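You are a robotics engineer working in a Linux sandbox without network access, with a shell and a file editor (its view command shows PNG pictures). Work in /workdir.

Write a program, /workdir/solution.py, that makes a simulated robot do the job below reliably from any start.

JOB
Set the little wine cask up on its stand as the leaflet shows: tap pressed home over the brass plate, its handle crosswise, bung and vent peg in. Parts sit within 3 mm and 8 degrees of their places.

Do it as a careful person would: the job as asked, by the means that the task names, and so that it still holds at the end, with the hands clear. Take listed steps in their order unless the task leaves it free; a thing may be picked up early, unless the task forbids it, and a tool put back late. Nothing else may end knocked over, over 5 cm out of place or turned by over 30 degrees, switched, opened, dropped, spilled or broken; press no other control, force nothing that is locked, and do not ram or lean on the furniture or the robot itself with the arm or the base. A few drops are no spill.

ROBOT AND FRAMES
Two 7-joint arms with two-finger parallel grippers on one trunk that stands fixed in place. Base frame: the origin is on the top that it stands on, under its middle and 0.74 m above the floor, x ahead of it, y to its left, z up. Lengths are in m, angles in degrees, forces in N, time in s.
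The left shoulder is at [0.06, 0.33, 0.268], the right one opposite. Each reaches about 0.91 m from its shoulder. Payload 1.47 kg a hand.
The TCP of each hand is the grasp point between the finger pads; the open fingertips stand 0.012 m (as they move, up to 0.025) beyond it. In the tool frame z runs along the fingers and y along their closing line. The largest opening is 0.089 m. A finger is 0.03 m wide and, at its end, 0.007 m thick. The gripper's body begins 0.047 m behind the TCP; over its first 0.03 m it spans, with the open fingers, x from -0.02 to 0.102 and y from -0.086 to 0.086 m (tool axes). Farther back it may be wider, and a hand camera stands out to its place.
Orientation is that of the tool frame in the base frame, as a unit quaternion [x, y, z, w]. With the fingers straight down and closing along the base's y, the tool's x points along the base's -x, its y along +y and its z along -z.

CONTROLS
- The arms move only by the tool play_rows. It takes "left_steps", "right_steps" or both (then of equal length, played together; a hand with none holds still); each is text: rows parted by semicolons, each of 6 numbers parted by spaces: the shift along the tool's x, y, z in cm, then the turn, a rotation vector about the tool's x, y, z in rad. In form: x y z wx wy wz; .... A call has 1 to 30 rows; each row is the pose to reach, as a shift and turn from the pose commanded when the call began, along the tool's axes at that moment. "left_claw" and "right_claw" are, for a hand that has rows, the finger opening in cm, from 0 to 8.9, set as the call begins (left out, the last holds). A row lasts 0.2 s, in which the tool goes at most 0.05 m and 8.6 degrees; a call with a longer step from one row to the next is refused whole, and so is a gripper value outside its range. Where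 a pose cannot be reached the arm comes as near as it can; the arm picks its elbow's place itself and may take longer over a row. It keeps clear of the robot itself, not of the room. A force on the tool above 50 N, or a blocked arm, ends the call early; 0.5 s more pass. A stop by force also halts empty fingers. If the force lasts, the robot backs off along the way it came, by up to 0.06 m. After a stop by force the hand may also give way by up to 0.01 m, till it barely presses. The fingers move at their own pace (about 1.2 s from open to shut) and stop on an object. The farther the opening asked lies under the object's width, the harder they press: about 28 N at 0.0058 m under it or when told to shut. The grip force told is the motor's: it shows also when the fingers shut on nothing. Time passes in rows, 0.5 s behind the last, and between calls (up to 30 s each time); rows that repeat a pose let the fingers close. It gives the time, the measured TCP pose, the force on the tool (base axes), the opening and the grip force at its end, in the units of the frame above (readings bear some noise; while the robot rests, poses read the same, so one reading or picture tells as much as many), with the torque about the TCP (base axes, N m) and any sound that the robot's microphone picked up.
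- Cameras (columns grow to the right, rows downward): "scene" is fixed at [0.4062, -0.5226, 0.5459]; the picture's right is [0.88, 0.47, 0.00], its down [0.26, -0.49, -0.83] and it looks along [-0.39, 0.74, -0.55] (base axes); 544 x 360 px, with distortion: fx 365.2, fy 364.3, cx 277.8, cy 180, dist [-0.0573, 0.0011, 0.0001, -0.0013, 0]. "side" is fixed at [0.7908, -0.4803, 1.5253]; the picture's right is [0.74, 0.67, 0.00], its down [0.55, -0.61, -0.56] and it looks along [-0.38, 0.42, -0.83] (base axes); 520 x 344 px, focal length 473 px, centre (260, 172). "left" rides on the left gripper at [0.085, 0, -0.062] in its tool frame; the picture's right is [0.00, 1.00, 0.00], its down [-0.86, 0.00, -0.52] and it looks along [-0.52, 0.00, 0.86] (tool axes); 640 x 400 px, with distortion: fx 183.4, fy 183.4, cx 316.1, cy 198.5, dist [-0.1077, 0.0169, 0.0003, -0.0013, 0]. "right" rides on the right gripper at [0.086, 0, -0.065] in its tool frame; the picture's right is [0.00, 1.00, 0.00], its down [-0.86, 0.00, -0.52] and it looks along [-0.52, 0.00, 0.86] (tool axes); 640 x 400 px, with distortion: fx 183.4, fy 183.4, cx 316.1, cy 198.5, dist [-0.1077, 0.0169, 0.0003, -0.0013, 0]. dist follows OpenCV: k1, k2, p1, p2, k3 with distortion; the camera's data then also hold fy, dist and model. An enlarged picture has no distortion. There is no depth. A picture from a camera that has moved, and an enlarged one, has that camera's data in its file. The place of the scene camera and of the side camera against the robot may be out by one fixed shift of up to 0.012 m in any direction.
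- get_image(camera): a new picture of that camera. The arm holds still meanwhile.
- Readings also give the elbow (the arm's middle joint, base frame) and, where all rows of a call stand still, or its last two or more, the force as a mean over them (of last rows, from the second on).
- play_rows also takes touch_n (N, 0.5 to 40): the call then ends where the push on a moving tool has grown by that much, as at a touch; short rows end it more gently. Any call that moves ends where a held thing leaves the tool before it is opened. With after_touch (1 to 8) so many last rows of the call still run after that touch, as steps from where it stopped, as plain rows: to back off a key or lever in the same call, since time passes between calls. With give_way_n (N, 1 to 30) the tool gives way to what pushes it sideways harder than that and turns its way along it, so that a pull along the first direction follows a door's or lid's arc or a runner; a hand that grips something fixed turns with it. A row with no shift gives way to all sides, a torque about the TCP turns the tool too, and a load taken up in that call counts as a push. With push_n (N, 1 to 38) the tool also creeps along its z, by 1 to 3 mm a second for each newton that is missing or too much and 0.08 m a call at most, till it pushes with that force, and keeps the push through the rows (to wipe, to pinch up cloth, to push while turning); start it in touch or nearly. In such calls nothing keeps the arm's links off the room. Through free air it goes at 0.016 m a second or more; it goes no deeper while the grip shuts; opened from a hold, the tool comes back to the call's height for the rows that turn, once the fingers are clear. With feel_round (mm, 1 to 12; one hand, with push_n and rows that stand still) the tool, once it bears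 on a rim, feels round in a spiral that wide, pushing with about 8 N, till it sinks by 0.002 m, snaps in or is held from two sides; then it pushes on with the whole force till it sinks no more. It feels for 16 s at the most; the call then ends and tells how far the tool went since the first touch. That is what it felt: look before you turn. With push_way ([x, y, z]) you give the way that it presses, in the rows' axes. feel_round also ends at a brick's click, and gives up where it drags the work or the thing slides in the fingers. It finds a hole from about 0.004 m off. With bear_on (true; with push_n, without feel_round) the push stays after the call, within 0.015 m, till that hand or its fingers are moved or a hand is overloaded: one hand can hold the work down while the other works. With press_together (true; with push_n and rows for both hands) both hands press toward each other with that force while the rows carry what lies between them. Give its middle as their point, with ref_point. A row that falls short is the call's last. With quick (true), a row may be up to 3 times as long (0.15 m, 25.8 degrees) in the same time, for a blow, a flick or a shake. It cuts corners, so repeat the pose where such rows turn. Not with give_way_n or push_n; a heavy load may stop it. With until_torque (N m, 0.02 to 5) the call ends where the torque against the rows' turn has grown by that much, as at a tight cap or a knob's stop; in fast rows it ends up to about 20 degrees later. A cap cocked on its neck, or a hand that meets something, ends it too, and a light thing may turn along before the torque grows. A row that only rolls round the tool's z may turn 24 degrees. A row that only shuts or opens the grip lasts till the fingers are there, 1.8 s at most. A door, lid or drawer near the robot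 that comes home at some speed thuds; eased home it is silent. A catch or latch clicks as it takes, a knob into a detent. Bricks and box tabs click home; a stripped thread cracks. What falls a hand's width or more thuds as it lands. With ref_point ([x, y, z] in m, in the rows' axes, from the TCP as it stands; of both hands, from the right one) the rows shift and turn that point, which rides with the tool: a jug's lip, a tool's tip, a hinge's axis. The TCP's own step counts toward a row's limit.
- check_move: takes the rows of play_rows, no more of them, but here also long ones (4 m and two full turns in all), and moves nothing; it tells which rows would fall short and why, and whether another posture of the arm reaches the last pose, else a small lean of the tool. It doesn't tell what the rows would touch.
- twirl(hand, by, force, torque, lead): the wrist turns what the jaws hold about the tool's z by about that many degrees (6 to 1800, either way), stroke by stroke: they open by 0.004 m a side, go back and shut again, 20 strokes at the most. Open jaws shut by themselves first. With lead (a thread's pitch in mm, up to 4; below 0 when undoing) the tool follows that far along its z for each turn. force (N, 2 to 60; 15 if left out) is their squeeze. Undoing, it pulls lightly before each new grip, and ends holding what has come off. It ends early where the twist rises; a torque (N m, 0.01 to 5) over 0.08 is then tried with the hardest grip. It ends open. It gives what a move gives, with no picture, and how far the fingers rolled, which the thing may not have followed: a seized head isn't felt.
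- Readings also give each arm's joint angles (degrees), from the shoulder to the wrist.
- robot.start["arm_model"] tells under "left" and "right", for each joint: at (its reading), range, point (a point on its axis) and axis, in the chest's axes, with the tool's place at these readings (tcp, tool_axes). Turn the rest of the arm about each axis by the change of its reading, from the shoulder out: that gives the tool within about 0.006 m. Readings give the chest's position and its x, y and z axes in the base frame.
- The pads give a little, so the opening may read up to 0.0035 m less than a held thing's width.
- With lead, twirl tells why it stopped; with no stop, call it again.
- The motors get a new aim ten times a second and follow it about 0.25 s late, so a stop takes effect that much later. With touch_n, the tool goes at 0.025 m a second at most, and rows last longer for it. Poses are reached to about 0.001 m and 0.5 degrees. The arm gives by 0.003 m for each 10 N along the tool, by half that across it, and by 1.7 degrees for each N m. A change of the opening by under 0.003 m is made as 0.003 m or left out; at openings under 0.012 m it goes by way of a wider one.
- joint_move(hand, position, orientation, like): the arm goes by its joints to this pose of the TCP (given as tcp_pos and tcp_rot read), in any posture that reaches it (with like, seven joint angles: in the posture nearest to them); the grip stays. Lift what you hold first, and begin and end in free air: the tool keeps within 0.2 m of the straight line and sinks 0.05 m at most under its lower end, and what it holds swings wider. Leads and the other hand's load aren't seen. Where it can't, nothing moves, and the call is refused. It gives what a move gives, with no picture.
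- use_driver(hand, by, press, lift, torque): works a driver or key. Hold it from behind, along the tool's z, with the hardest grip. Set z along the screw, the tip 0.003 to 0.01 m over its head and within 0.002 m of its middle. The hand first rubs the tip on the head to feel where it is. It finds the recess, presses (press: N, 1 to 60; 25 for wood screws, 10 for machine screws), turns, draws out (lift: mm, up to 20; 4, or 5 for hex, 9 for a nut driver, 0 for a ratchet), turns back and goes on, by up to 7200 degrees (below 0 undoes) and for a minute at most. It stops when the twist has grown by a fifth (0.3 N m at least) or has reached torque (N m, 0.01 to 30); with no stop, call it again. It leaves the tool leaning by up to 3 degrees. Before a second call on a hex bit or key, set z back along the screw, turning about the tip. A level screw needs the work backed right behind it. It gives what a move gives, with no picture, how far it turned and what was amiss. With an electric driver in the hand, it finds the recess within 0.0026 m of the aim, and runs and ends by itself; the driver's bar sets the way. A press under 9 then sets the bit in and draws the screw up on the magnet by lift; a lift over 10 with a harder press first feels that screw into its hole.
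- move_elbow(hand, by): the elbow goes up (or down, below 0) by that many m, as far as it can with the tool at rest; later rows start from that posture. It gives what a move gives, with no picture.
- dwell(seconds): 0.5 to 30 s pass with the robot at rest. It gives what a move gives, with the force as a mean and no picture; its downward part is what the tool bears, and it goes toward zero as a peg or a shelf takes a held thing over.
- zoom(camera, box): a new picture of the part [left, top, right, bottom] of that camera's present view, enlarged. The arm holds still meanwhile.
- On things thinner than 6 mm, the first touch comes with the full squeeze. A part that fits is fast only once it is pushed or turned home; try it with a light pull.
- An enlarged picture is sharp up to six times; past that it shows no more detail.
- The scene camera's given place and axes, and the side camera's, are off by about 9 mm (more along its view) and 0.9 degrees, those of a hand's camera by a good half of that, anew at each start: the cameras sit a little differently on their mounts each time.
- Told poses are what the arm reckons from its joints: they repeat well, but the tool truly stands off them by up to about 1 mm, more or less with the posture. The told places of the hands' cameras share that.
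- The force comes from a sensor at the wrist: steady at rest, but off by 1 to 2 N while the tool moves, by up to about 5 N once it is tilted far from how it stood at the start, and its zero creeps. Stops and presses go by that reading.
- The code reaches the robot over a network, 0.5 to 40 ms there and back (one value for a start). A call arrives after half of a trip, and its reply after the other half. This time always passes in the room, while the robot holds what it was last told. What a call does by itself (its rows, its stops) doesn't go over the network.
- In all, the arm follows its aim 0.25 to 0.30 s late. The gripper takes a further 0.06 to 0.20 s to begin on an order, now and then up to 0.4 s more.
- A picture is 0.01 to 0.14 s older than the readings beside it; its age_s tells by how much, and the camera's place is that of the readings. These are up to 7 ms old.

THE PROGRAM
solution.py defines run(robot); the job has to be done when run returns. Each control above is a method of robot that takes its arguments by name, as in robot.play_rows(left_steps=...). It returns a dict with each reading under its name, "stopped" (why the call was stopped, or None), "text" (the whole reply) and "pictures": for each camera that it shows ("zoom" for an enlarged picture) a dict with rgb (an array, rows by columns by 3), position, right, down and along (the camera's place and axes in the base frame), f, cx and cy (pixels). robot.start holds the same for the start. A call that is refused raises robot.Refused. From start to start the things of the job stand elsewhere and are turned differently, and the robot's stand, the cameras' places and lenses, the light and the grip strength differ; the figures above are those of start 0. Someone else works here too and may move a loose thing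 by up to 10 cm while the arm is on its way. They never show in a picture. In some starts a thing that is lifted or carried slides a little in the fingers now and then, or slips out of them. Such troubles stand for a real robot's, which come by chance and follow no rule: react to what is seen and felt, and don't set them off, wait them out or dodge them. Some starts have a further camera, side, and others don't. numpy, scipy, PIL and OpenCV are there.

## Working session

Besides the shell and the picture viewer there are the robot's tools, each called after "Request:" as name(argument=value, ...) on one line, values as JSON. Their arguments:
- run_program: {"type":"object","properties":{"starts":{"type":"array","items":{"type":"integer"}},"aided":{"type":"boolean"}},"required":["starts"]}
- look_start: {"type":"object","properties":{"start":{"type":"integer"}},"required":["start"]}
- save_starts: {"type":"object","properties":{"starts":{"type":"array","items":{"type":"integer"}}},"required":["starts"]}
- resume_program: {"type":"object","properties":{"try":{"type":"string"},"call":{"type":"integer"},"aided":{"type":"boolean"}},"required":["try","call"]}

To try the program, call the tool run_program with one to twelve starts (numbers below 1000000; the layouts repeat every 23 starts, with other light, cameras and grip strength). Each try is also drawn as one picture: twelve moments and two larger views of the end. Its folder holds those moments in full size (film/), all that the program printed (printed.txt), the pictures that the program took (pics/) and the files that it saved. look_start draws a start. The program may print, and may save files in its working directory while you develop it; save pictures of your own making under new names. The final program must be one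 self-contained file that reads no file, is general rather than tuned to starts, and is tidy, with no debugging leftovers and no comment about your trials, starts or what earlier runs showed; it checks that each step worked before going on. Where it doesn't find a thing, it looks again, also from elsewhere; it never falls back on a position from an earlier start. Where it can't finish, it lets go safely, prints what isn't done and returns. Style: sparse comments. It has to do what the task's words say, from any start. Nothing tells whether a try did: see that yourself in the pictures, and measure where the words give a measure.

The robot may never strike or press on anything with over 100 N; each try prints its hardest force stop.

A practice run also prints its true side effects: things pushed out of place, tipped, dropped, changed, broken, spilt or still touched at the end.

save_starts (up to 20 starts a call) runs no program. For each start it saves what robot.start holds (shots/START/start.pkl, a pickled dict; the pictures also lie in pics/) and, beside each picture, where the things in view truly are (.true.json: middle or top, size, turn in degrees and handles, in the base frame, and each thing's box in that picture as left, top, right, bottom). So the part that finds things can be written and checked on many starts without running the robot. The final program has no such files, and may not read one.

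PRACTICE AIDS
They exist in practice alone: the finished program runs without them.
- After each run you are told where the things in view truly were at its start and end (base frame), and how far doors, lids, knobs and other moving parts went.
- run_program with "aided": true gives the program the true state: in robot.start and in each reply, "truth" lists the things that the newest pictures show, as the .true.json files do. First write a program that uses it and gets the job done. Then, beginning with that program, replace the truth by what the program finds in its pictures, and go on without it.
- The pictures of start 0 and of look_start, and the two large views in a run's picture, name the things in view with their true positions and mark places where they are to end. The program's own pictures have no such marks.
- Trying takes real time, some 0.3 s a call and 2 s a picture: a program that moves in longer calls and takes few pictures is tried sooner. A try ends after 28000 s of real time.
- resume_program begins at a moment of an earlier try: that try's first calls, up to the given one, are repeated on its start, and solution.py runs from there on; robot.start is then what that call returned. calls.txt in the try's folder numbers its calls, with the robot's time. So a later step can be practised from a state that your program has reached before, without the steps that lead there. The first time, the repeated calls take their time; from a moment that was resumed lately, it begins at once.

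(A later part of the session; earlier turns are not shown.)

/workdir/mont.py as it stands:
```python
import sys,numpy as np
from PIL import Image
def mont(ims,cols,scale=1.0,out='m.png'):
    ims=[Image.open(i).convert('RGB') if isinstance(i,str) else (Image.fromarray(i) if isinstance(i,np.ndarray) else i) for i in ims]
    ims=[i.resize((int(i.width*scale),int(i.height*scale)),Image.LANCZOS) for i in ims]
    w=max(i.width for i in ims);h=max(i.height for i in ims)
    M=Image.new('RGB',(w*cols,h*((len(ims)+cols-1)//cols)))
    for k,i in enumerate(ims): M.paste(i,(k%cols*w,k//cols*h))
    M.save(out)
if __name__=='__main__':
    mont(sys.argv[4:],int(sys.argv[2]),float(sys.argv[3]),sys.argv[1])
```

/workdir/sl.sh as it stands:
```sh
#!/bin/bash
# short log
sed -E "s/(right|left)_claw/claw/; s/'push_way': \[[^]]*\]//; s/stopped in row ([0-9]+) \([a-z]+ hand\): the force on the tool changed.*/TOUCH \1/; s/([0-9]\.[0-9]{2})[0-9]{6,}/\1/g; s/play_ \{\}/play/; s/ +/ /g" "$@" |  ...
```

```bash
cd /workdir && grep -n ">> set_tap" runs/020_start3/log.txt; awk '/>> set_tap/{c++} c>=1' runs/020_start3/log.txt | cut -c1-230 | head -130
```

```text
173:>> set_tap  #125
232:>> set_tap  #175
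280:>> set_tap  #216
>> set_tap  #125
>> brace  #125
>> locate cask #125
   #126 t=167.6 r joint {} (228.7 147.9 240.5 | yaw -28.13 tilt 179.74) F [ 0.2  0.2 -0.3] M [-0.03  0.03 -0.01] op 77.8/0N  [ 41.   8.  32. 107.  -4.  66. 102.]
  fit055 cask views [127] (229.1 147.4 103.5 | yaw 61.78 tilt 0.22) m 0.87 moved [-0.05 -0.03 -0.20 | 0.04 0.00 -0.01]
   #128 t=169.0 r play_ {'right_claw': 6.5} (228.7 147.8 240.5 | yaw -28.13 tilt 179.74) F [ 0.2  0.4 -0.2] M [-0.05  0.04 -0.01] op 64.8/0N  
   #129 t=175.1 r joint {} (177.7 51.3 223.8 | yaw -118.12 tilt 169.80) F [ 0.1  0.2 -0.4] M [-0.01  0.01  0.01] op 64.8/0N  [  68.  -21.    6.  141.    0.   50. -169.]
   #130 t=176.1 r play_ {} (177.6 51.1 200.9 | yaw -118.12 tilt 169.80) F [ 0.   0.2 -0.3] M [-0.01  0.    0.01] op 64.8/0N  
   #131 t=180.7 r play_ {'touch_n': 5} (177.7 51.6 100.0 | yaw -118.18 tilt 169.81) F [-0.1  0.3 -0.3] M [-0.02 -0.01  0.  ] op 64.8/0N  
   #132 t=182.3 r play_ {} (186.9 68.8 100.4 | yaw -118.12 tilt 169.80) F [ 0.   0.2 -0.2] M [0. 0. 0.] op 64.8/0N  
>> insert_tap  #132
   #133 t=184.0 l play_ {'left_claw': 2.9} (244.1 445.4 160.5 | yaw 59.75 tilt 179.89) F [-0.7  0.  -0.2] M [ 0.   -0.1  -0.01] op 28.8/0N  
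   #134 t=185.4 l play_ {} (244.2 445.6 223.7 | yaw 59.75 tilt 179.74) F [-0.6  0.1 -0.3] M [-0.01 -0.08  0.  ] op 28.8/0N  
   #135 t=187.2 l joint {} (288.6 256.9 223.1 | yaw 51.90 tilt 170.30) F [-0.4  0.2 -0.4] M [-0.03 -0.05  0.01] op 28.8/0N  [ 87. -28. -59. 132. 164. -66. -90.]
   #136 t=188.6 l play_ {} (288.5 258.0 154.0 | yaw 51.80 tilt 170.20) F [-0.6  0.1 -0.1] M [-0.02 -0.09  0.01] op 28.8/0N  
  fit056 cask head views [137] (228.5 148.2 104.1 | yaw 61.79 tilt 0.34) m 0.89 moved [0.40 0.95 0.64 | 0.53 -0.03 0.01]
>> take tap #137
>> locate tap #137
   #138 t=190.1 l play_ {} (288.2 257.4 224.1 | yaw 51.77 tilt 170.20) F [-0.2 -0.1 -0.3] M [ 0.01 -0.01 -0.01] op 28.8/0N  
   #139 t=191.7 l joint {} (225.6 379.6 224.4 | yaw 79.46 tilt 163.86) F [-0.1 -0.3 -0.4] M [ 0.03 -0.02  0.  ] op 28.8/0N  [ 48. -45. -51. 142. 161. -72. -87.]
   #140 t=193.7 l play_ {} (225.6 379.2 95.6 | yaw 79.46 tilt 163.86) F [-0.4  0.  -0.2] M [ 0.01 -0.06  0.01] op 28.8/0N  
  fit057 tap views [141] (224.6 366.9 30.3 | yaw 89.77 tilt 2.06) m 0.84 moved [0.57 -0.65 -0.51 | 0.02 0.02 0.20]
   #142 t=194.9 l play_ {} (226.8 377.9 70.1 | yaw 79.46 tilt 163.86) F [-0.4 -0.2 -0.1] M [ 0.04 -0.05  0.01] op 28.8/0N  
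   #143 t=196.8 l play_ {'touch_n': 5} (226.2 378.2 46.4 | yaw 79.46 tilt 163.86) F [-0.5 -0.1  0.6] M [ 0.01 -0.07  0.02] op 28.8/0N stopped in row 5 (left hand): the force on the tool changed by as much as was asked; the command
   #144 t=198.4 l play_ {'left_claw': 0} (226.6 378.3 46.7 | yaw 79.37 tilt 163.96) F [ 0.9 -0.1  0.8] M [ 0.04 -0.05  0.03] op 18.0/28N  
   #145 t=200.8 l play_ {} (226.2 378.3 70.7 | yaw 79.37 tilt 163.96) F [-0.5 -0.3 -0.9] M [ 0.03 -0.06  0.01] op 18.0/28N  
   #146 t=202.9 l play_ {} (226.7 378.2 220.2 | yaw 79.38 tilt 163.87) F [-0.4 -0.2 -1. ] M [ 0.02 -0.04  0.  ] op 17.6/28N  
   #147 t=204.6 l joint {} (294.4 266.1 219.9 | yaw 51.78 tilt 165.86) F [-0.3  0.1 -0.9] M [-0.01 -0.02  0.  ] op 17.6/28N  [ 92. -32. -67. 130. 163. -68. -92.]
   #148 t=206.3 l play_ {} (293.6 265.7 101.5 | yaw 51.79 tilt 165.91) F [-0.3  0.1 -0.9] M [ 0.   -0.02  0.01] op 17.6/28N  
  fit058 tap views [149] (286.8 258.5 79.1 | yaw 63.09 tilt 2.25) m 0.67 moved [1.26 0.51 -5.61 | -0.47 -2.25 1.41]
   #150 t=207.7 l play_ {} (289.0 254.7 106.3 | yaw 50.46 tilt 163.80) F [-0.3  0.1 -0.9] M [-0.01 -0.02  0.  ] op 17.6/28N  
   #151 t=209.6 l play_ {'touch_n': 4} (286.9 251.6 105.7 | yaw 50.48 tilt 163.75) F [-0.2  0.3 -0.9] M [ 0.   -0.02  0.  ] op 17.6/28N stopped in row 7 (left hand): the force on the tool changed by as much as was asked; the comma
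   #152 t=210.6 l play_ {} (290.4 256.9 106.6 | yaw 50.46 tilt 163.80) F [-0.4 -0.1 -1. ] M [ 0.02 -0.06  0.  ] op 17.6/28N  
  fit059 tap views [153] (282.7 248.7 84.6 | yaw 62.10 tilt 0.16) m 0.69 moved [-0.56 0.10 -0.04 | -0.21 0.06 0.27]
   #154 t=211.6 l play_ {} (289.1 255.1 106.1 | yaw 50.32 tilt 163.76) F [-0.7  0.  -1. ] M [ 0.   -0.08  0.02] op 17.6/28N  
   #155 t=213.8 l play_ {'touch_n': 4} (287.5 250.6 106.8 | yaw 50.32 tilt 163.76) F [-0.1  0.6 -0.9] M [ 0.04 -0.05 -0.01] op 17.6/27N stopped in row 8 (left hand): the force on the tool changed by as much as was asked; the comma
   #156 t=214.9 l play_ {} (289.8 256.8 106.0 | yaw 50.32 tilt 163.76) F [-0.4 -0.1 -0.9] M [ 0.02 -0.05  0.01] op 17.6/28N  
  fit060 tap views [157] (281.9 249.1 84.4 | yaw 61.96 tilt 0.21) m 0.71 moved [0.32 0.09 0.40 | -0.18 -0.02 0.13]
   #158 t=215.9 l play_ {} (288.8 254.9 107.2 | yaw 50.32 tilt 163.76) F [-0.5 -0.1 -0.9] M [ 0.02 -0.05  0.01] op 17.6/28N  
   #159 t=218.3 l play_ {'touch_n': 4} (286.6 250.7 106.5 | yaw 50.32 tilt 163.76) F [-0.3  0.4 -0.8] M [ 0.01 -0.03 -0.01] op 17.6/28N stopped in row 9 (left hand): the force on the tool changed by as much as was asked; the comma
   #160 t=219.5 l play_ {} (290.5 255.8 107.1 | yaw 50.01 tilt 163.42) F [-0.4 -0.3 -1. ] M [ 0.04 -0.04  0.  ] op 17.6/28N  
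  fit061 tap views [161] (282.3 248.2 85.4 | yaw 61.42 tilt 0.58) m 0.70 moved [-0.04 0.09 -0.12 | 0.01 0.05 -0.12]
   #162 t=220.5 l play_ {} (289.6 254.5 105.0 | yaw 49.85 tilt 163.43) F [-0.3  0.1 -0.7] M [ 0.   -0.03  0.01] op 17.6/28N  
   #163 t=222.9 l play_ {'touch_n': 4} (287.2 249.8 105.2 | yaw 49.85 tilt 163.43) F [ 0.1  0.8 -1. ] M [ 0.01 -0.06  0.02] op 17.6/28N stopped in row 9 (left hand): the force on the tool changed by as much as was asked; the comma
   #164 t=224.0 l play_ {} (289.8 256.2 104.9 | yaw 50.28 tilt 163.82) F [-0.5  0.  -0.9] M [ 0.01 -0.06  0.01] op 17.6/28N  
  fit062 tap views [165] (281.6 248.2 83.0 | yaw 61.95 tilt 0.33) m 0.69 moved [-0.41 -0.00 -0.12 | -0.03 -0.07 0.18]
   #166 t=225.0 l play_ {} (288.5 255.8 106.1 | yaw 50.28 tilt 163.93) F [-0.5 -0.3 -1. ] M [ 0.04 -0.05  0.  ] op 17.6/28N  
   #167 t=227.5 l play_ {'touch_n': 4} (285.3 250.4 105.7 | yaw 50.44 tilt 163.81) F [ 0.3  0.4 -0.7] M [ 0.05 -0.06  0.02] op 17.6/28N stopped in row 10 (left hand): the force on the tool changed by as much as was asked; the comm
   #168 t=228.7 l play_ {} (289.5 256.9 106.3 | yaw 50.28 tilt 163.82) F [-0.6 -0.3 -0.9] M [ 0.04 -0.08  0.01] op 17.6/28N  
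  fit063 tap views [169] (281.7 249.1 84.2 | yaw 61.84 tilt 0.27) m 0.72 moved [0.36 -0.19 -0.25 | -0.01 0.06 -0.10]
   #170 t=229.7 l play_ {} (290.5 254.2 107.0 | yaw 50.28 tilt 163.82) F [-0.3 -0.1 -1.4] M [ 0.   -0.02  0.  ] op 17.6/28N  
   #171 t=232.3 l play_ {'touch_n': 4} (287.7 248.2 106.6 | yaw 50.40 tilt 163.72) F [ 0.2  0.7 -0.9] M [ 0.02 -0.04  0.  ] op 17.6/28N stopped in row 10 (left hand): the force on the tool changed by as much as was asked; the comm
   #172 t=233.4 l play_ {} (291.1 256.0 106.0 | yaw 50.35 tilt 163.60) F [-0.7  0.  -1.1] M [-0.01 -0.08  0.02] op 17.6/28N  
  fit064 tap views [173] (283.1 248.0 84.0 | yaw 61.60 tilt 0.30) m 0.71 moved [-0.18 0.02 0.07 | -0.04 -0.04 -0.28]
!! insert_tap the tap did not enter its hole
   #174 t=235.0 r play_ {} (179.1 55.5 100.1 | yaw -118.12 tilt 169.80) F [ 0.4  0.  -0.2] M [0.04 0.07 0.02] op 64.8/0N  
   #175 t=236.6 r play_ {} (179.4 55.5 201.0 | yaw -118.12 tilt 169.80) F [ 0.2 -0.1 -0.3] M [0.04 0.03 0.02] op 64.8/0N  
!! set_tap the tap did not enter its hole
== after set_tap  #175 saddle [0.45 0.25 -0.02 | -0.01 -0.13 -0.04] saddle [0.47 0.12 -0.09 | 0.18 -0.06 -0.03] rail [0.40 0.07 -0.84 | 0.15 0.48 0.24] cask [0.47 0.74 0.37 | 0.47 -0.01 0.11]
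>> set_tap  #175
>> brace  #175
   #176 t=238.8 l play_ {} (290.7 256.1 250.7 | yaw 50.32 tilt 163.51) F [-0.3 -0.1 -1. ] M [ 0.   -0.03  0.  ] op 17.6/28N  
   #177 t=240.4 l joint {} (294.9 428.2 250.2 | yaw 70.01 tilt 170.20) F [-0.8 -0.1 -0.9] M [ 0.02 -0.11  0.01] op 17.6/28N  [  60.  -31.  -66.  124.  160.  -74. -106.]
   #178 t=241.7 l joint {} (299.5 601.3 249.9 | yaw 90.00 tilt 179.84) F [-1.1  0.3 -1. ] M [-0.02 -0.15  0.  ] op 17.6/28N  [  67.  -31.  -91.  106.  148.  -76. -105.]
   #179 t=242.4 l play_ {} (300.2 600.0 250.4 | yaw 89.92 tilt 179.84) F [-0.6 -0.1 -0.5] M [ 0.02 -0.07 -0.01] op 17.6/27N  
>> locate cask #179
   #180 t=243.4 r play_ {} (179.4 55.5 223.5 | yaw -118.27 tilt 169.81) F [ 0.4 -0.2 -0.4] M [0.06 0.06 0.02] op 64.8/0N  
   #181 t=249.5 r joint {} (229.4 148.2 241.4 | yaw -28.24 tilt 179.68) F [ 0.2 -0.1 -0.5] M [0.01 0.04 0.01] op 64.8/0N  [ 39.   8.  34. 107.  -4.  66. 102.]
  fit065 cask views [182] (226.5 142.6 103.7 | yaw 61.53 tilt 1.38) m 0.86 moved [-5.85 -0.94 -0.37 | -0.54 1.47 -0.27]
   #183 t=255.9 r joint {} (174.9 46.9 224.2 | yaw -118.46 tilt 171.28) F [ 0.4  0.1 -0.2] M [0.01 0.06 0.02] op 64.8/0N  [  65.  -21.    8.  140.    1.   52. -169.]
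   #184 t=256.9 r play_ {} (174.3 47.4 203.4 | yaw -118.62 tilt 171.28) F [ 0.4 -0.2 -0.1] M [0.05 0.07 0.02] op 64.8/0N  
   #185 t=261.4 r play_ {'touch_n': 5} (174.5 46.8 102.8 | yaw -118.62 tilt 171.28) F [ 0.  -0.1 -0.2] M [0.02 0.   0.01] op 64.8/0N  
   #186 t=262.8 r play_ {} (184.0 64.5 102.3 | yaw -118.46 tilt 171.28) F [-0.1 -0.2 -0.5] M [0.04 0.01 0.01] op 64.8/0N  
>> insert_tap  #186
   #187 t=264.2 l joint {} (296.5 429.3 238.6 | yaw 69.30 tilt 170.24) F [-0.7 -0.1 -0.5] M [ 0.01 -0.11  0.01] op 17.6/28N  [  60.  -31.  -67.  125.  160.  -72. -107.]
   #188 t=265.7 l joint {} (293.8 259.0 225.9 | yaw 49.96 tilt 162.08) F [-0.6 -0.2 -0.9] M [ 0.01 -0.08  0.02] op 17.6/28N  [ 97. -37. -69. 128. 162. -70. -90.]
   #189 t=267.7 l play_ {} (293.8 259.7 103.0 | yaw 50.01 tilt 162.46) F [-0.5  0.  -0.7] M [ 0.   -0.08  0.02] op 17.6/28N  
  fit066 tap views [190] (285.9 251.2 81.4 | yaw 61.45 tilt 0.83) m 0.70 moved [0.06 -0.12 0.19 | -0.02 -0.53 -0.07]
   #191 t=269.1 l play_ {} (287.8 249.3 102.5 | yaw 49.94 tilt 161.78) F [-0.8 -0.2 -0.9] M [ 0.02 -0.11  0.02] op 17.6/27N  
   #192 t=271.1 l play_ {'touch_n': 4} (286.4 246.3 102.2 | yaw 49.94 tilt 161.78) F [-0.4  0.2 -0.9] M [-0.01 -0.05  0.  ] op 17.6/27N stopped in row 7 (left hand): the force on the tool changed by as much as was asked; the comma
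   #193 t=272.0 l play_ {} (288.9 251.4 102.9 | yaw 49.92 tilt 161.73) F [-0.6 -0.2 -1. ] M [ 0.02 -0.07  0.01] op 17.6/28N  
  fit067 tap views [194] (280.7 242.8 81.4 | yaw 61.24 tilt 1.41) m 0.69 moved [0.09 0.18 -0.01 | 0.06 -0.12 -0.18]
   #195 t=273.1 l play_ {} (287.8 250.0 102.6 | yaw 50.45 tilt 161.83) F [-0.6 -0.2 -0.9] M [ 0.03 -0.08  0.02] op 17.6/28N  
   #196 t=275.1 l play_ {'touch_n': 4} (286.0 245.9 102.8 | yaw 50.45 tilt 161.83) F [-0.4 -0.2 -0.8] M [ 0.03 -0.04  0.  ] op 17.6/28N stopped in row 7 (left hand): the force on the tool changed by as much as was asked; the comma
   #197 t=276.1 l play_ {} (288.6 251.0 102.6 | yaw 50.45 tilt 161.83) F [-0.5  0.  -1. ] M [-0.01 -0.06  0.01] op 17.6/28N  
  fit068 tap views [198] (280.4 242.3 81.1 | yaw 61.64 tilt 1.40) m 0.69 moved [-0.10 0.11 -0.06 | 0.03 0.10 -0.12]
   #199 t=277.1 l play_ {} (287.7 249.2 104.3 | yaw 50.45 tilt 161.83) F [-0.7 -0.2 -1. ] M [ 0.02 -0.07  0.02] op 17.6/28N  
   #200 t=279.3 l play_ {'touch_n': 4} (285.8 245.4 104.4 | yaw 50.45 tilt 161.83) F [-0.4  0.2 -0.9] M [ 0.02 -0.05  0.  ] op 17.6/28N stopped in row 8 (left hand): the force on the tool changed by as much as was asked; the comma
   #201 t=280.4 l play_ {} (289.1 250.5 103.9 | yaw 50.45 tilt 161.83) F [-0.5 -0.3 -0.8] M [ 0.04 -0.07  0.  ] op 17.6/28N  
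  fit069 tap views [202] (280.8 241.9 82.6 | yaw 61.72 tilt 1.41) m 0.71 moved [0.06 0.11 0.23 | 0.07 0.03 0.08]
   #203 t=281.5 l play_ {} (288.1 249.7 101.0 | yaw 49.94 tilt 161.78) F [-0.4  0.  -0.7] M [ 0.   -0.05  0.01] op 17.6/28N  
   #204 t=283.6 l play_ {'touch_n': 4} (285.6 245.2 100.8 | yaw 50.03 tilt 161.74) F [ 0.   0.2 -0.5] M [ 0.03 -0.07  0.01] op 17.6/28N stopped in row 8 (left hand): the force on the tool changed by as much as was asked; the comma
   #205 t=284.8 l play_ {} (289.4 250.8 101.4 | yaw 50.35 tilt 161.72) F [-0.6 -0.3 -0.7] M [ 0.04 -0.08  0.01] op 17.6/28N  
  fit070 tap views [206] (281.4 241.8 79.6 | yaw 61.76 tilt 1.49) m 0.72 moved [-0.20 -0.47 -0.51 | -0.06 -0.03 0.16]
   #207 t=285.8 l play_ {} (287.2 250.3 103.6 | yaw 50.45 tilt 161.83) F [-0.5 -0.2 -0.9] M [ 0.03 -0.06  0.  ] op 17.6/28N  
   #208 t=288.0 l play_ {'touch_n': 4} (285.0 245.7 103.5 | yaw 50.32 tilt 162.04) F [ 0.1  0.3 -0.3] M [ 0.06 -0.05  0.01] op 17.6/28N stopped in row 8 (left hand): the force on the tool changed by as much as was asked; the comma
   #209 t=289.1 l play_ {} (286.8 251.9 102.9 | yaw 49.79 tilt 161.94) F [-0.3 -0.2 -0.7] M [ 0.03 -0.05  0.01] op 17.6/28N  
  fit071 tap views [210] (279.0 243.6 81.3 | yaw 60.73 tilt 1.19) m 0.70 moved [0.54 0.01 0.28 | 0.04 -0.07 -0.46]
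   #211 t=290.2 l play_ {} (287.8 248.6 102.5 | yaw 50.53 tilt 161.56) F [-0.4 -0.2 -0.7] M [ 0.03 -0.05  0.  ] op 17.6/28N  
   #212 t=292.4 l play_ {'touch_n': 4} (286.0 244.1 102.6 | yaw 50.42 tilt 161.56) F [-0.4 -0.1 -0.8] M [ 0.04 -0.05  0.  ] op 17.6/28N stopped in row 8 (left hand): the force on the tool changed by as much as was asked; the comma
   #213 t=293.5 l play_ {} (289.9 249.9 102.6 | yaw 50.66 tilt 161.68) F [-0.5 -0.4 -0.7] M [ 0.06 -0.08  0.  ] op 17.6/28N  
  fit072 tap views [214] (281.9 241.6 81.2 | yaw 61.72 tilt 1.59) m 0.71 moved [0.08 0.49 0.15 | 0.03 0.03 0.01]
!! insert_tap the tap did not enter its hole
   #215 t=294.9 r play_ {} (176.5 52.2 102.4 | yaw -118.46 tilt 171.28) F [ 0.4  0.  -0.5] M [0.02 0.06 0.02] op 64.8/0N  
   #216 t=296.7 r play_ {} (176.8 51.9 202.2 | yaw -118.56 tilt 171.27) F [ 0.2 -0.2 -0.6] M [0.05 0.05 0.01] op 64.8/0N  
!! set_tap the tap did not enter its hole
== after set_tap  #216 saddle [0.45 0.25 -0.02 | -0.01 -0.13 -0.04] saddle [0.47 0.12 -0.09 | 0.18 -0.06 -0.03] rail [0.40 0.07 -0.84 | 0.15 0.48 0.24] cask [-5.38 -0.21 -0.01 | -0.08 1.46 -0.15]
>> set_tap  #216
>> brace  #216
   #217 t=298.9 l play_ {} (288.7 251.1 249.6 | yaw 50.66 tilt 161.68) F [-0.3  0.  -0.9] M [ 0.   -0.03  0.  ] op 17.6/28N  
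   #218 t=301.2 l joint {} (294.8 424.8 249.7 | yaw 70.42 tilt 168.95) F [-0.6 -0.1 -0.5] M [ 0.03 -0.08  0.02] op 17.6/28N  [  60.  -32.  -66.  124.  161.  -74. -104.]
   #219 t=302.5 l joint {} (300.1 599.7 249.8 | yaw 89.84 tilt 179.64) F [-0.5 -0.2 -0.4] M [ 0.03 -0.06 -0.01] op 17.6/28N  [  67.  -31.  -91.  106.  148.  -76. -105.]
>> locate cask #219
   #220 t=303.5 r play_ {} (176.8 52.0 225.2 | yaw -118.55 tilt 171.17) F [ 0.3 -0.2 -0.2] M [0.05 0.04 0.02] op 64.8/0N  
   #221 t=309.6 r joint {} (227.4 145.8 240.2 | yaw -28.37 tilt 178.73) F [ 0.2  0.  -0.4] M [-0.01  0.03  0.01] op 64.8/0N  [ 42.   8.  30. 106.  -5.  68. 102.]
  fit073 cask views [222] (226.5 142.0 103.9 | yaw 61.63 tilt 1.39) m 0.86 moved [-0.60 -0.26 0.17 | 0.05 0.02 0.10]
   #223 t=316.0 r joint {} (175.0 46.0 224.5 | yaw -118.48 tilt 171.27) F [ 0.3  0.1 -0.3] M [0.01 0.04 0.02] op 64.8/0N  [  66.  -21.    7.  140.    1.   52. -169.]
   #224 t=317.0 r play_ {} (174.7 45.7 203.3 | yaw -118.58 tilt 171.36) F [ 0.3  0.  -0.3] M [0.02 0.05 0.02] op 64.8/0N  
   #225 t=321.5 r play_ {'touch_n': 5} (174.4 46.3 103.0 | yaw -118.48 tilt 171.36) F [ 0.4  0.  -0.1] M [0.   0.07 0.02] op 64.8/0N  
   #226 t=323.1 r play_ {} (184.2 63.2 102.4 | yaw -118.58 tilt 171.36) F [ 0.2 -0.4 -0.5] M [0.03 0.05 0.04] op 64.8/0N  
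>> insert_tap  #226
   #227 t=324.5 l joint {} (297.0 428.2 238.2 | yaw 69.69 tilt 170.01) F [-0.3 -0.1 -0.4] M [ 0.03 -0.05  0.  ] op 17.6/28N  [  60.  -31.  -67.  126.  160.  -72. -106.]
   #228 t=326.9 l joint {} (293.6 259.4 226.0 | yaw 50.62 tilt 161.62) F [-0.4 -0.2 -0.7] M [ 0.02 -0.05  0.01] op 17.6/27N  [ 97. -37. -69. 128. 163. -70. -90.]
   #229 t=328.8 l play_ {} (293.3 258.4 103.3 | yaw 50.62 tilt 161.62) F [-0.4 -0.1 -0.4] M [ 0.02 -0.07  0.01] op 17.6/28N  
  fit074 tap views [230] (285.2 249.7 81.6 | yaw 61.37 tilt 1.07) m 0.69 moved [-0.40 -0.26 -0.32 | -0.09 -0.46 -0.19]
   #231 t=330.2 l play_ {} (287.6 248.7 102.7 | yaw 50.93 tilt 161.42) F [-0.5 -0.2 -0.8] M [ 0.04 -0.07  0.01] op 17.6/28N  
   #232 t=332.2 l play_ {'touch_n': 4} (285.9 245.9 102.9 | yaw 51.03 tilt 161.53) F [-0.1  0.1 -0.7] M [ 0.02 -0.05  0.01] op 17.6/28N stopped in row 7 (left hand): the force on the tool changed by as much as was asked; the comma
   #233 t=333.2 l play_ {} (288.6 250.4 102.4 | yaw 50.61 tilt 161.21) F [-0.4  0.  -0.8] M [ 0.   -0.05  0.01] op 17.6/28N  
  fit075 tap views [234] (280.4 241.4 81.0 | yaw 61.11 tilt 1.43) m 0.69 moved [-0.14 -0.07 0.17 | -0.01 -0.04 -0.27]
   #235 t=334.2 l play_ {} (287.9 249.0 102.2 | yaw 50.72 tilt 160.73) F [-0.3 -0.2 -0.6] M [ 0.03 -0.04  0.  ] op 17.6/28N  
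```

```bash
cd /workdir && python3 mont.py m.png 2 1.0 runs/020_start3/fit056_0.jpg runs/020_start3/fit057_0.jpg runs/020_start3/fit058_0.jpg runs/020_start3/fit059_0.jpg
```

```text
(no output)
```

View /workdir/m.png

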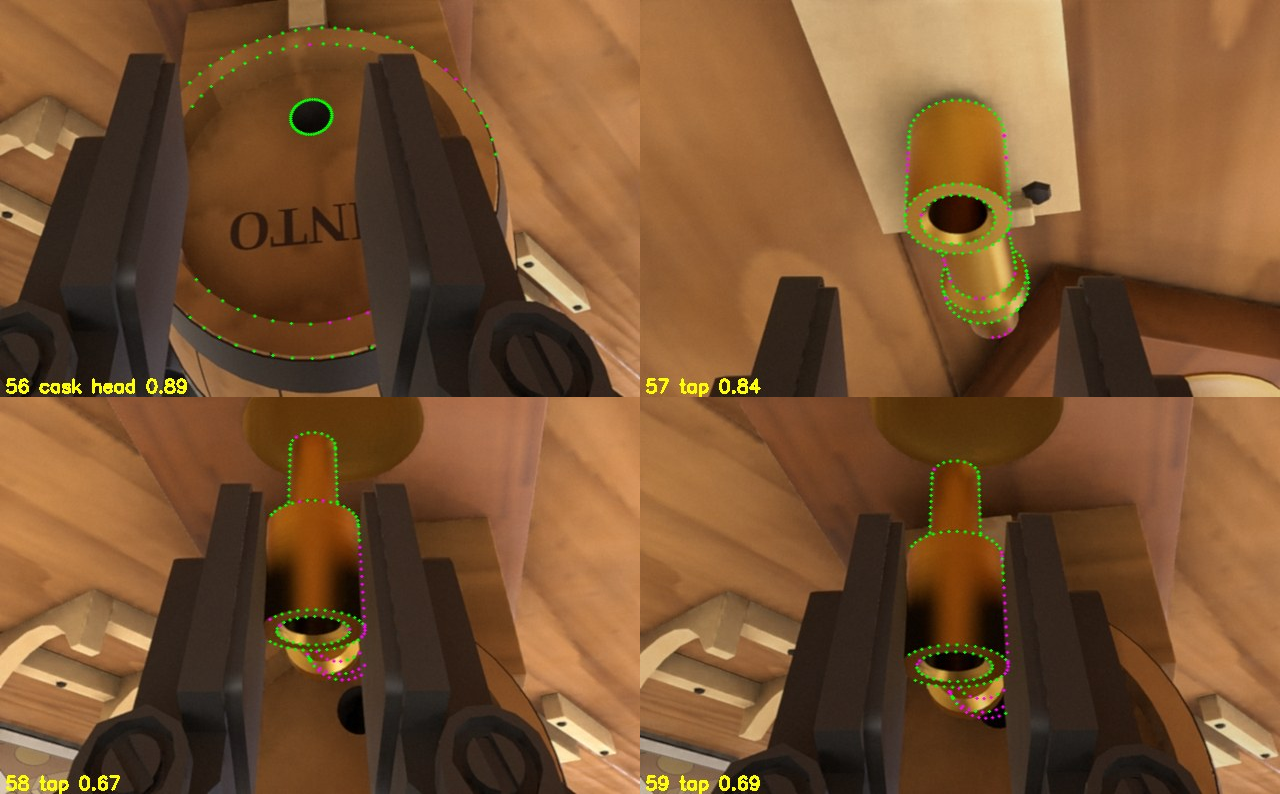

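```bash
cd /workdir && for s in 0 1 4; do echo "== $s"; grep -B2 -A1 "EXC" runs/020_start$s/log.txt | ./sl.sh | cut -c1-330 | head -40; done; grep -h EXC runs/020_start*/log.txt | cut -c1-420 | sort -u -k9 | head
```

```text
== 0
>> locate handle #189
 #190 t=270.6 l play (218.0 178.7 223.9 | yaw 80.43 tilt 179.74) F [-0.3 1. 0.3] M [-0.16 -0.05 0. ] op 41.8/0N 
 EXC #190 left joint_move (218.0 178.7 223.9 | yaw 80.43 tilt 179.74) the left arm refused: it found no way there; nothing moved | None snap
 #191 t=272.2 l joint {} (208.9 299.8 226.5 | yaw 70.05 tilt 179.66) F [-0.1 0.6 0.3] M [-0.08 -0.02 0.01] op 41.8/0N [ 66. -43. -30. 149. 159. -72. -59.]
--
 fit076 handle views [199] (111.1 322.6 18.0 | yaw 164.91 tilt 0.00) m 0.79 moved [-0.74 -0.13 -0.01 | -0.00 -0.00 -0.09]
 fit077 handle views [199] (106.3 307.3 18.0 | yaw 164.95 tilt 0.00) m 0.75 moved [-1.02 0.17 0.00 | -0.00 -0.00 -0.05]
 EXC #199 left joint_move (200.4 460.4 230.4 | yaw 90.16 tilt 179.74) the left arm refused: it found no way there; nothing moved | None snap
 EXC #199 left joint_move (200.4 460.4 230.4 | yaw 90.16 tilt 179.74) the left arm refused: it found no way there; nothing moved | None snap
 #200 t=284.1 l joint {} (199.8 369.4 230.1 | yaw 34.55 tilt 179.84) F [-0.2 0.8 0.3] M [-0.12 -0.04 0. ] op 41.8/0N [ 47. -48. -31. 150. 156. -75. -114.]
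--
 #233 t=320.6 l play_ {'claw': 3.8} (202.6 84.0 235.5 | yaw 80.18 tilt 179.84) F [-0.3 0.9 0.6] M [-0.14 -0.05 0. ] op 38.1/0N 
>> locate bung #233
 EXC #233 left joint_move (202.6 84.0 235.5 | yaw 80.18 tilt 179.84) the left arm refused: it found no way there; nothing moved | None snap
 #234 t=322.4 l joint {} (201.2 279.4 232.4 | yaw 70.38 tilt 178.22) F [-0.3 0.7 0.6] M [-0.1 -0.05 0.01] op 38.1/0N [ 73. -42. -30. 148. 161. -72. -53.]
--
 fit097 bung views [242] (183.8 369.8 18.0 | yaw -0.00 tilt 0.00) m 0.79 moved [0.84 -0.39 0.02 | -0.00 0.00 -0.00]
 fit098 bung views [242] (184.5 544.8 18.0 | yaw -0.00 tilt 0.00) m 0.51 moved [1.56 -0.42 0.00 | -0.00 0.00 -0.00]
 EXC #242 left joint_move (199.7 515.2 230.8 | yaw 90.16 tilt 179.74) the left arm refused: it found no way there; nothing moved | None snap
 #243 t=330.3 l joint {} (165.0 569.2 115.3 | yaw 90.16 tilt 179.68) F [-0.3 0.7 0.9] M [-0.1 -0.05 0.01] op 38.1/0N [ 27. -19. -81. 140. 154. -47. -125.]
--
 #328 t=413.9 l play_ {'claw': 2.5} (203.9 82.5 248.4 | yaw 79.45 tilt 179.77) F [-0.6 1. 0.7] M [-0.14 -0.08 0. ] op 24.8/0N 
>> locate vent peg #328
 EXC #328 left joint_move (203.9 82.5 248.4 | yaw 79.45 tilt 179.77) the left arm refused: it found no way there; nothing moved | None snap
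 #329 t=416.0 l joint {} (201.5 304.0 238.8 | yaw 70.05 tilt 179.43) F [-0.4 1. 0.9] M [-0.15 -0.06 0.02] op 24.8/0N [ 66. -46. -28. 148. 160. -75. -59.]
--
 #341 t=430.8 l play (175.1 525.3 241.0 | yaw 89.92 tilt 179.84) F [-0.6 0.9 0.6] M [-0.14 -0.09 0.01] op 12.7/28N 
 #342 t=432.3 l joint {} (182.5 416.3 241.2 | yaw 87.00 tilt 178.30) F [-0.6 1. 0.5] M [-0.15 -0.08 0.01] op 12.7/28N [ 32. -50. -34. 148. 156. -78. -79.]
 EXC #342 left joint_move (182.5 416.3 241.2 | yaw 87.00 tilt 178.30) the left arm refused: it found no way there; nothing moved | None snap
!! set_plug the left arm refused: it found no way there; nothing moved
== 1
 #33 t=57.4 r play_ {'claw': 0} (160.2 -120.2 42.6 | yaw -90.09 tilt 167.91) F [-0.6 0.3 1.5] M [ 0.04 -0.03 0.02] op 12.0/28N 
 #34 t=59.7 r play (160.3 -120.2 67.7 | yaw -90.09 tilt 167.91) F [-0.4 -0.2 -0.4] M [ 0.03 -0.05 0.01] op 12.0/28N 
 EXC #35 right play_rows (159.8 -120.6 130.7 | yaw -90.10 tilt 167.99) the saddle left the fingers | stopped in row 4 (right hand): the held thing left the tool; the commanded pose is now the measured 
!! set_on_base the saddle left the fingers
--
 #156 t=210.7 l play_ {'claw': 2.9} (194.9 444.7 160.1 | yaw 60.16 tilt 179.84) F [ 0.1 -0.5 0.1] M [ 0.07 0.02 -0.01] op 28.3/0N 
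 #157 t=212.1 l play (194.7 445.1 224.4 | yaw 60.26 tilt 179.84) F [ 0. -0.5 0.1] M [ 0.07 0.01 -0.01] op 28.3/0N 
 EXC #157 left joint_move (194.7 445.1 224.4 | yaw 60.26 tilt 179.84) the left arm refused: it found no way there; nothing moved | None 
!! insert_tap the left arm refused: it found no way there; nothing moved
--
 #166 t=227.5 r play (273.0 27.7 100.3 | yaw -64.54 tilt 169.75) F [ 0. -0.6 0.2] M [ 0.09 -0.02 -0.01] op 64.9/0N 
>> insert_tap #166
 EXC #166 left joint_move (194.6 445.1 224.0 | yaw 60.26 tilt 179.84) the left arm refused: it found no way there; nothing moved | None 
!! insert_tap the left arm refused: it found no way there; nothing moved
--
 #175 t=242.8 r play (274.2 27.4 100.0 | yaw -64.38 tilt 169.85) F [-0.1 -0.7 0.2] M [ 0.11 -0.04 -0.02] op 64.9/0N 
>> insert_tap #175
 EXC #175 left joint_move (194.6 445.1 224.0 | yaw 60.26 tilt 179.84) the left arm refused: it found no way there; nothing moved | None 
!! insert_tap the left arm refused: it found no way there; nothing moved
== 4
 fit012 base views [24] (181.6 128.7 11.5 | yaw 83.03 tilt 0.16) m 0.84 moved [4.43 -7.68 11.51 | -0.08 -0.13 -0.34]
 mount [7.40 -3.14 11.46 | 0.06 -0.18 -0.10] (174.9 126.2 0.0 | yaw 83.07 tilt 0.00) misfit 0.21
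 EXC #24 left joint_move (134.7 164.6 159.9 | yaw -45.18 tilt 179.89) the left arm refused: it found no way there; nothing moved | None 
!! survey the left arm refused: it found no way there; nothing moved
== after survey #24
>> survey #24
 EXC #24 left joint_move (134.7 164.6 159.9 | yaw -45.18 tilt 179.89) the left arm refused: it found no way there; nothing moved | None 
!! survey the left arm refused: it found no way there; nothing moved
== after survey #24
>> survey #24
 EXC #24 left joint_move (134.7 164.6 159.9 | yaw -45.18 tilt 179.89) the left arm refused: it found no way there; nothing moved | None 
!! survey the left arm refused: it found no way there; nothing moved
== after survey #24
 EXC #24 left joint_move (134.7 164.6 159.9 | yaw -45.18 tilt 179.89) the left arm refused: it found no way there; nothing moved | None 
   EXC #24 left joint_move (134.7 164.6 159.9 | yaw -45.18 tilt 179.89) the left arm refused: it found no way there; nothing moved | None 
   EXC #35 right play_rows (159.8 -120.6 130.7 | yaw -90.10 tilt 167.99) the saddle left the fingers | stopped in row 4 (right hand): the held thing left the tool; the commanded pose is now the measured  
   EXC #157 left joint_move (194.7 445.1 224.4 | yaw 60.26 tilt 179.84) the left arm refused: it found no way there; nothing moved | None 
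   EXC #328 left joint_move (203.9 82.5 248.4 | yaw 79.45 tilt 179.77) the left arm refused: it found no way there; nothing moved | None snap
   EXC #233 left joint_move (202.6 84.0 235.5 | yaw 80.18 tilt 179.84) the left arm refused: it found no way there; nothing moved | None snap
   EXC #190 left joint_move (218.0 178.7 223.9 | yaw 80.43 tilt 179.74) the left arm refused: it found no way there; nothing moved | None snap
   EXC #342 left joint_move (182.5 416.3 241.2 | yaw 87.00 tilt 178.30) the left arm refused: it found no way there; nothing moved | None snap
   EXC #199 left joint_move (200.4 460.4 230.4 | yaw 90.16 tilt 179.74) the left arm refused: it found no way there; nothing moved | None snap
```

```bash
cd /workdir && for s in 0 1 2 3 4 5; do echo "== $s"; grep -E "fit[0-9]+ (tap|handle|bung|vent)" runs/020_start$s/log.txt | head -24; done; ls runs/020_start3/pics | head -8; cat runs/020_start3/calls.txt | head -5
```

```text
== 0
  fit058 tap views [143] (175.2 365.6 30.3 | yaw 89.86 tilt 1.94) m 0.84 moved [0.38 -0.10 -0.50 | 0.02 -0.09 0.05]
  fit059 tap views [151] (226.2 216.7 84.3 | yaw 80.60 tilt 0.40) m 0.90 moved [-0.02 -0.17 -0.24 | -0.38 -0.08 0.22]
  fit061 tap views [175] (220.5 187.8 83.5 | yaw 80.30 tilt 0.71) m 0.92 moved [0.25 0.29 -0.02 | 0.43 0.77 0.08]
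  fit065 tap views [188] (220.8 187.6 82.9 | yaw 80.18 tilt 0.83) m 0.92 moved [-0.23 -0.28 0.18 | -0.22 -0.57 -0.13]
  fit066 handle views [193] (174.2 525.7 18.0 | yaw 74.96 tilt 0.00) m 0.64 moved [0.20 1.19 0.01 | -0.00 0.00 -0.04]
  fit067 handle views [193] (196.5 412.9 18.0 | yaw -0.16 tilt 0.01) m 0.57 moved [1.21 0.19 -0.01 | 0.00 0.01 -0.16]
  fit068 handle views [193] (173.5 367.8 18.0 | yaw 135.57 tilt 0.00) m 0.47 moved [1.36 1.22 0.01 | -0.00 0.00 0.57]
  fit069 handle views [193] (196.6 425.2 18.0 | yaw 0.04 tilt 0.01) m 0.55 moved [1.26 -0.01 -0.01 | 0.00 0.01 0.04]
  fit070 handle views [195] (170.0 527.6 18.0 | yaw 75.01 tilt 0.01) m 0.31 moved [0.70 4.56 -0.01 | -0.01 0.00 0.05]
  fit071 handle views [195] (182.3 518.9 18.0 | yaw 73.77 tilt 0.02) m 0.30 moved [-4.50 -9.60 -0.02 | 0.03 -0.00 -1.19]
  fit072 handle views [197] (198.4 409.0 18.0 | yaw 179.91 tilt 0.01) m 0.34 moved [-1.89 3.92 0.02 | -0.00 0.01 0.07]
  fit073 handle views [197] (198.4 401.6 17.9 | yaw 179.83 tilt 0.03) m 0.32 moved [-1.95 11.30 -0.07 | -0.01 0.04 -0.01]
  fit074 handle views [199] (175.1 525.0 18.0 | yaw 135.33 tilt 0.00) m 0.43 moved [-0.01 0.32 0.00 | -0.00 0.00 0.33]
  fit075 handle views [199] (193.4 427.5 18.0 | yaw -0.18 tilt 0.01) m 0.56 moved [0.61 -0.23 -0.00 | 0.00 0.01 -0.18]
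  fit076 handle views [199] (111.1 322.6 18.0 | yaw 164.91 tilt 0.00) m 0.79 moved [-0.74 -0.13 -0.01 | -0.00 -0.00 -0.09]
  fit077 handle views [199] (106.3 307.3 18.0 | yaw 164.95 tilt 0.00) m 0.75 moved [-1.02 0.17 0.00 | -0.00 -0.00 -0.05]
  fit078 handle views [201] (174.7 525.5 18.0 | yaw 45.12 tilt 0.00) m 0.53 moved [-0.20 0.61 0.01 | -0.00 -0.00 0.12]
  fit079 handle views [201] (174.6 362.7 18.0 | yaw 134.34 tilt 0.01) m 0.64 moved [-1.32 2.25 0.03 | -0.01 -0.01 -0.66]
  fit080 handle views [201] (175.5 420.6 18.0 | yaw 89.85 tilt 0.00) m 0.79 moved [0.37 -0.19 -0.00 | 0.00 0.00 -0.15]
  fit081 handle views [201] (191.8 343.8 18.0 | yaw 120.59 tilt 0.00) m 0.46 moved [1.44 0.28 0.00 | -0.00 0.00 0.59]
  fit082 handle views [203] (175.3 420.1 17.8 | yaw 89.81 tilt 0.06) m 0.85 moved [-0.50 0.20 -0.24 | 0.00 0.05 -0.04]
  fit083 handle views [212] (220.7 186.8 115.7 | yaw 80.36 tilt 0.86) m 0.80 moved [-1.30 -0.36 -1.11 | 0.15 -0.20 0.02]
  fit084 handle views [223] (220.8 187.0 95.8 | yaw 80.37 tilt 0.64) m 0.81 moved [-0.14 -0.05 -0.14 | 0.04 -0.30 0.01]
  fit085 handle views [229] (220.9 187.7 94.7 | yaw 80.22 tilt 0.94) m 0.68 moved [-0.02 -0.07 -0.18 | 0.00 0.10 0.04]
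== 1
== 2
  fit067 tap views [157] (224.4 366.0 30.7 | yaw 89.77 tilt 1.86) m 0.89 moved [-0.09 -0.35 0.01 | -0.08 -0.17 0.22]
  fit068 tap views [165] (193.2 196.4 85.6 | yaw 117.26 tilt 1.73) m 0.83 moved [-0.07 0.42 0.18 | -0.97 -0.42 0.23]
  fit070 tap views [189] (207.8 172.0 83.7 | yaw 116.58 tilt 0.25) m 0.87 moved [0.35 -0.62 0.15 | 0.65 0.28 -0.29]
  fit074 tap views [202] (208.0 172.2 83.9 | yaw 116.08 tilt 0.06) m 0.90 moved [-0.35 0.11 0.19 | -0.58 -0.25 0.08]
  fit075 handle views [208] (223.7 420.2 18.1 | yaw 89.28 tilt 0.06) m 0.95 moved [-0.91 0.73 -0.05 | -0.01 0.03 -0.27]
  fit076 handle views [217] (208.7 170.8 116.4 | yaw 115.82 tilt 1.63) m 0.77 moved [-1.47 0.42 -0.79 | -0.29 -1.50 -0.02]
  fit077 handle views [228] (208.0 173.2 97.2 | yaw 116.25 tilt 0.86) m 0.78 moved [0.50 -0.01 0.22 | -0.05 -0.78 0.02]
  fit078 handle views [234] (208.5 172.3 95.7 | yaw 115.29 tilt 0.19) m 0.89 moved [-0.15 -0.44 -0.19 | 0.13 0.17 -0.78]
  fit080 bung views [242] (224.1 475.3 18.3 | yaw 89.55 tilt 0.04) m 0.88 moved [-0.82 0.75 0.13 | -0.03 0.00 -0.00]
  fit081 bung views [251] (250.3 86.7 175.4 | yaw 115.99 tilt 0.63) m 0.88 moved [-0.10 0.35 0.64 | -0.21 -0.36 0.00]
  fit082 bung views [258] (250.6 87.1 166.5 | yaw 115.89 tilt 0.63) m 0.90 moved [0.07 -0.01 -0.09 | -0.05 0.07 -0.00]
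  fit083 bung views [277] (250.9 86.3 156.8 | yaw 115.80 tilt 0.46) m 0.95 moved [-0.42 0.36 0.48 | 0.04 -0.14 0.00]
  fit085 bung views [280] (251.5 86.4 156.3 | yaw 115.91 tilt 0.60) m 0.96 moved [0.63 -0.54 0.05 | -0.02 0.17 0.00]
  fit086 vent peg views [285] (224.4 524.8 18.2 | yaw 89.55 tilt 0.03) m 0.89 moved [-1.30 0.83 0.11 | -0.03 -0.00 -0.00]
  fit087 vent peg views [294] (250.9 86.2 189.2 | yaw 116.15 tilt 0.95) m 0.80 moved [-0.09 0.49 -0.00 | -0.21 -0.36 0.00]
  fit088 vent peg views [304] (251.1 86.0 170.2 | yaw 116.00 tilt 0.68) m 0.81 moved [0.50 -0.05 0.34 | 0.10 -0.33 0.00]
  fit089 vent peg views [316] (251.3 86.3 167.7 | yaw 115.91 tilt 0.65) m 0.92 moved [0.03 0.12 -0.62 | -0.04 -0.01 0.00]
== 3
  fit057 tap views [141] (224.6 366.9 30.3 | yaw 89.77 tilt 2.06) m 0.84 moved [0.57 -0.65 -0.51 | 0.02 0.02 0.20]
  fit058 tap views [149] (286.8 258.5 79.1 | yaw 63.09 tilt 2.25) m 0.67 moved [1.26 0.51 -5.61 | -0.47 -2.25 1.41]
  fit059 tap views [153] (282.7 248.7 84.6 | yaw 62.10 tilt 0.16) m 0.69 moved [-0.56 0.10 -0.04 | -0.21 0.06 0.27]
  fit060 tap views [157] (281.9 249.1 84.4 | yaw 61.96 tilt 0.21) m 0.71 moved [0.32 0.09 0.40 | -0.18 -0.02 0.13]
  fit061 tap views [161] (282.3 248.2 85.4 | yaw 61.42 tilt 0.58) m 0.70 moved [-0.04 0.09 -0.12 | 0.01 0.05 -0.12]
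  fit062 tap views [165] (281.6 248.2 83.0 | yaw 61.95 tilt 0.33) m 0.69 moved [-0.41 -0.00 -0.12 | -0.03 -0.07 0.18]
  fit063 tap views [169] (281.7 249.1 84.2 | yaw 61.84 tilt 0.27) m 0.72 moved [0.36 -0.19 -0.25 | -0.01 0.06 -0.10]
  fit064 tap views [173] (283.1 248.0 84.0 | yaw 61.60 tilt 0.30) m 0.71 moved [-0.18 0.02 0.07 | -0.04 -0.04 -0.28]
  fit066 tap views [190] (285.9 251.2 81.4 | yaw 61.45 tilt 0.83) m 0.70 moved [0.06 -0.12 0.19 | -0.02 -0.53 -0.07]
  fit067 tap views [194] (280.7 242.8 81.4 | yaw 61.24 tilt 1.41) m 0.69 moved [0.09 0.18 -0.01 | 0.06 -0.12 -0.18]
  fit068 tap views [198] (280.4 242.3 81.1 | yaw 61.64 tilt 1.40) m 0.69 moved [-0.10 0.11 -0.06 | 0.03 0.10 -0.12]
  fit069 tap views [202] (280.8 241.9 82.6 | yaw 61.72 tilt 1.41) m 0.71 moved [0.06 0.11 0.23 | 0.07 0.03 0.08]
  fit070 tap views [206] (281.4 241.8 79.6 | yaw 61.76 tilt 1.49) m 0.72 moved [-0.20 -0.47 -0.51 | -0.06 -0.03 0.16]
  fit071 tap views [210] (279.0 243.6 81.3 | yaw 60.73 tilt 1.19) m 0.70 moved [0.54 0.01 0.28 | 0.04 -0.07 -0.46]
  fit072 tap views [214] (281.9 241.6 81.2 | yaw 61.72 tilt 1.59) m 0.71 moved [0.08 0.49 0.15 | 0.03 0.03 0.01]
  fit074 tap views [230] (285.2 249.7 81.6 | yaw 61.37 tilt 1.07) m 0.69 moved [-0.40 -0.26 -0.32 | -0.09 -0.46 -0.19]
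  fit075 tap views [234] (280.4 241.4 81.0 | yaw 61.11 tilt 1.43) m 0.69 moved [-0.14 -0.07 0.17 | -0.01 -0.04 -0.27]
  fit076 tap views [238] (280.1 241.7 81.2 | yaw 61.18 tilt 1.40) m 0.67 moved [0.19 0.17 0.00 | 0.01 -0.20 -0.23]
  fit077 tap views [242] (280.4 242.2 82.5 | yaw 62.07 tilt 1.79) m 0.70 moved [0.03 -0.10 -0.06 | -0.01 0.27 0.41]
  fit078 tap views [246] (281.1 241.9 79.7 | yaw 61.73 tilt 0.95) m 0.67 moved [-0.11 -0.05 -0.02 | 0.01 -0.06 0.18]
  fit079 tap views [250] (278.7 241.5 81.4 | yaw 61.06 tilt 1.77) m 0.71 moved [-0.25 -0.22 -0.09 | 0.02 0.06 -0.21]
  fit080 tap views [254] (281.8 241.5 81.8 | yaw 61.73 tilt 1.50) m 0.71 moved [0.23 0.17 0.04 | 0.03 -0.04 -0.31]
== 4
== 5
  fit072 tap views [152] (225.1 366.3 30.2 | yaw 89.98 tilt 1.86) m 0.88 moved [0.36 0.52 -0.43 | 0.05 -0.14 -0.03]
  fit073 tap views [160] (248.4 235.5 84.8 | yaw 78.90 tilt 0.45) m 0.89 moved [0.00 -0.10 -0.35 | -0.40 -0.17 0.75]
  fit075 tap views [187] (242.3 206.5 83.7 | yaw 78.10 tilt 3.30) m 0.93 moved [0.45 -0.05 0.06 | 3.19 0.29 0.01]
  fit079 tap views [200] (242.3 206.3 83.4 | yaw 78.08 tilt 3.24) m 0.92 moved [-0.39 0.10 0.25 | -0.19 -0.22 -0.06]
  fit080 handle views [205] (225.2 421.1 17.9 | yaw 90.29 tilt 0.07) m 0.93 moved [0.08 0.39 -0.26 | 0.01 0.05 0.28]
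  fit081 handle views [213] (244.2 205.4 116.5 | yaw 77.97 tilt 2.98) m 0.78 moved [-0.75 -0.15 -0.47 | -0.07 -0.34 -0.01]
  fit082 handle views [224] (243.4 205.5 96.6 | yaw 77.95 tilt 2.94) m 0.82 moved [-0.48 0.17 -0.46 | -0.06 0.28 -0.03]
  fit083 handle views [230] (242.9 206.2 94.7 | yaw 77.43 tilt 3.16) m 0.73 moved [-0.04 0.01 -0.70 | -0.11 0.17 -0.66]
  fit085 bung views [238] (225.1 476.1 18.2 | yaw 90.01 tilt 0.04) m 0.87 moved [0.15 0.50 0.06 | 0.00 0.02 -0.00]
  fit086 bung views [247] (223.0 112.7 174.5 | yaw 78.24 tilt 0.95) m 0.93 moved [-0.07 -0.12 0.00 | 0.02 0.04 -0.00]
  fit087 bung views [255] (222.9 112.3 164.8 | yaw 78.07 tilt 0.37) m 0.92 moved [0.18 0.24 -0.10 | -0.01 -0.07 -0.00]
  fit088 bung views [274] (223.2 112.0 156.0 | yaw 78.07 tilt 0.49) m 0.95 moved [-0.46 -0.55 0.51 | -0.12 -0.13 -0.00]
  fit090 bung views [277] (223.2 111.7 156.1 | yaw 78.14 tilt 0.34) m 0.91 moved [0.45 0.15 -0.10 | -0.16 0.11 0.00]
  fit091 vent peg views [282] (225.0 526.2 18.1 | yaw 90.01 tilt 0.04) m 0.91 moved [0.23 0.59 -0.01 | 0.01 0.01 0.00]
  fit092 vent peg views [291] (223.7 111.3 188.6 | yaw 78.30 tilt 0.21) m 0.73 moved [-0.62 -0.32 -0.09 | -0.09 -0.10 -0.00]
  fit093 vent peg views [301] (223.3 111.8 170.0 | yaw 78.23 tilt 0.18) m 0.80 moved [0.06 0.07 -0.27 | -0.11 -0.26 -0.00]
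  fit094 vent peg views [313] (223.2 111.6 167.7 | yaw 78.14 tilt 0.32) m 0.89 moved [-0.10 -0.01 -0.40 | -0.02 -0.01 0.00]
000_left.json
000_left.png
000_right.json
000_right.png
000_scene.json
000_scene.png
000_side.json
000_side.png
1 5.8 s joint_move
2 10.3 s joint_move
3 10.3 s get_image
4 13.5 s joint_move
5 13.5 s zoom
```

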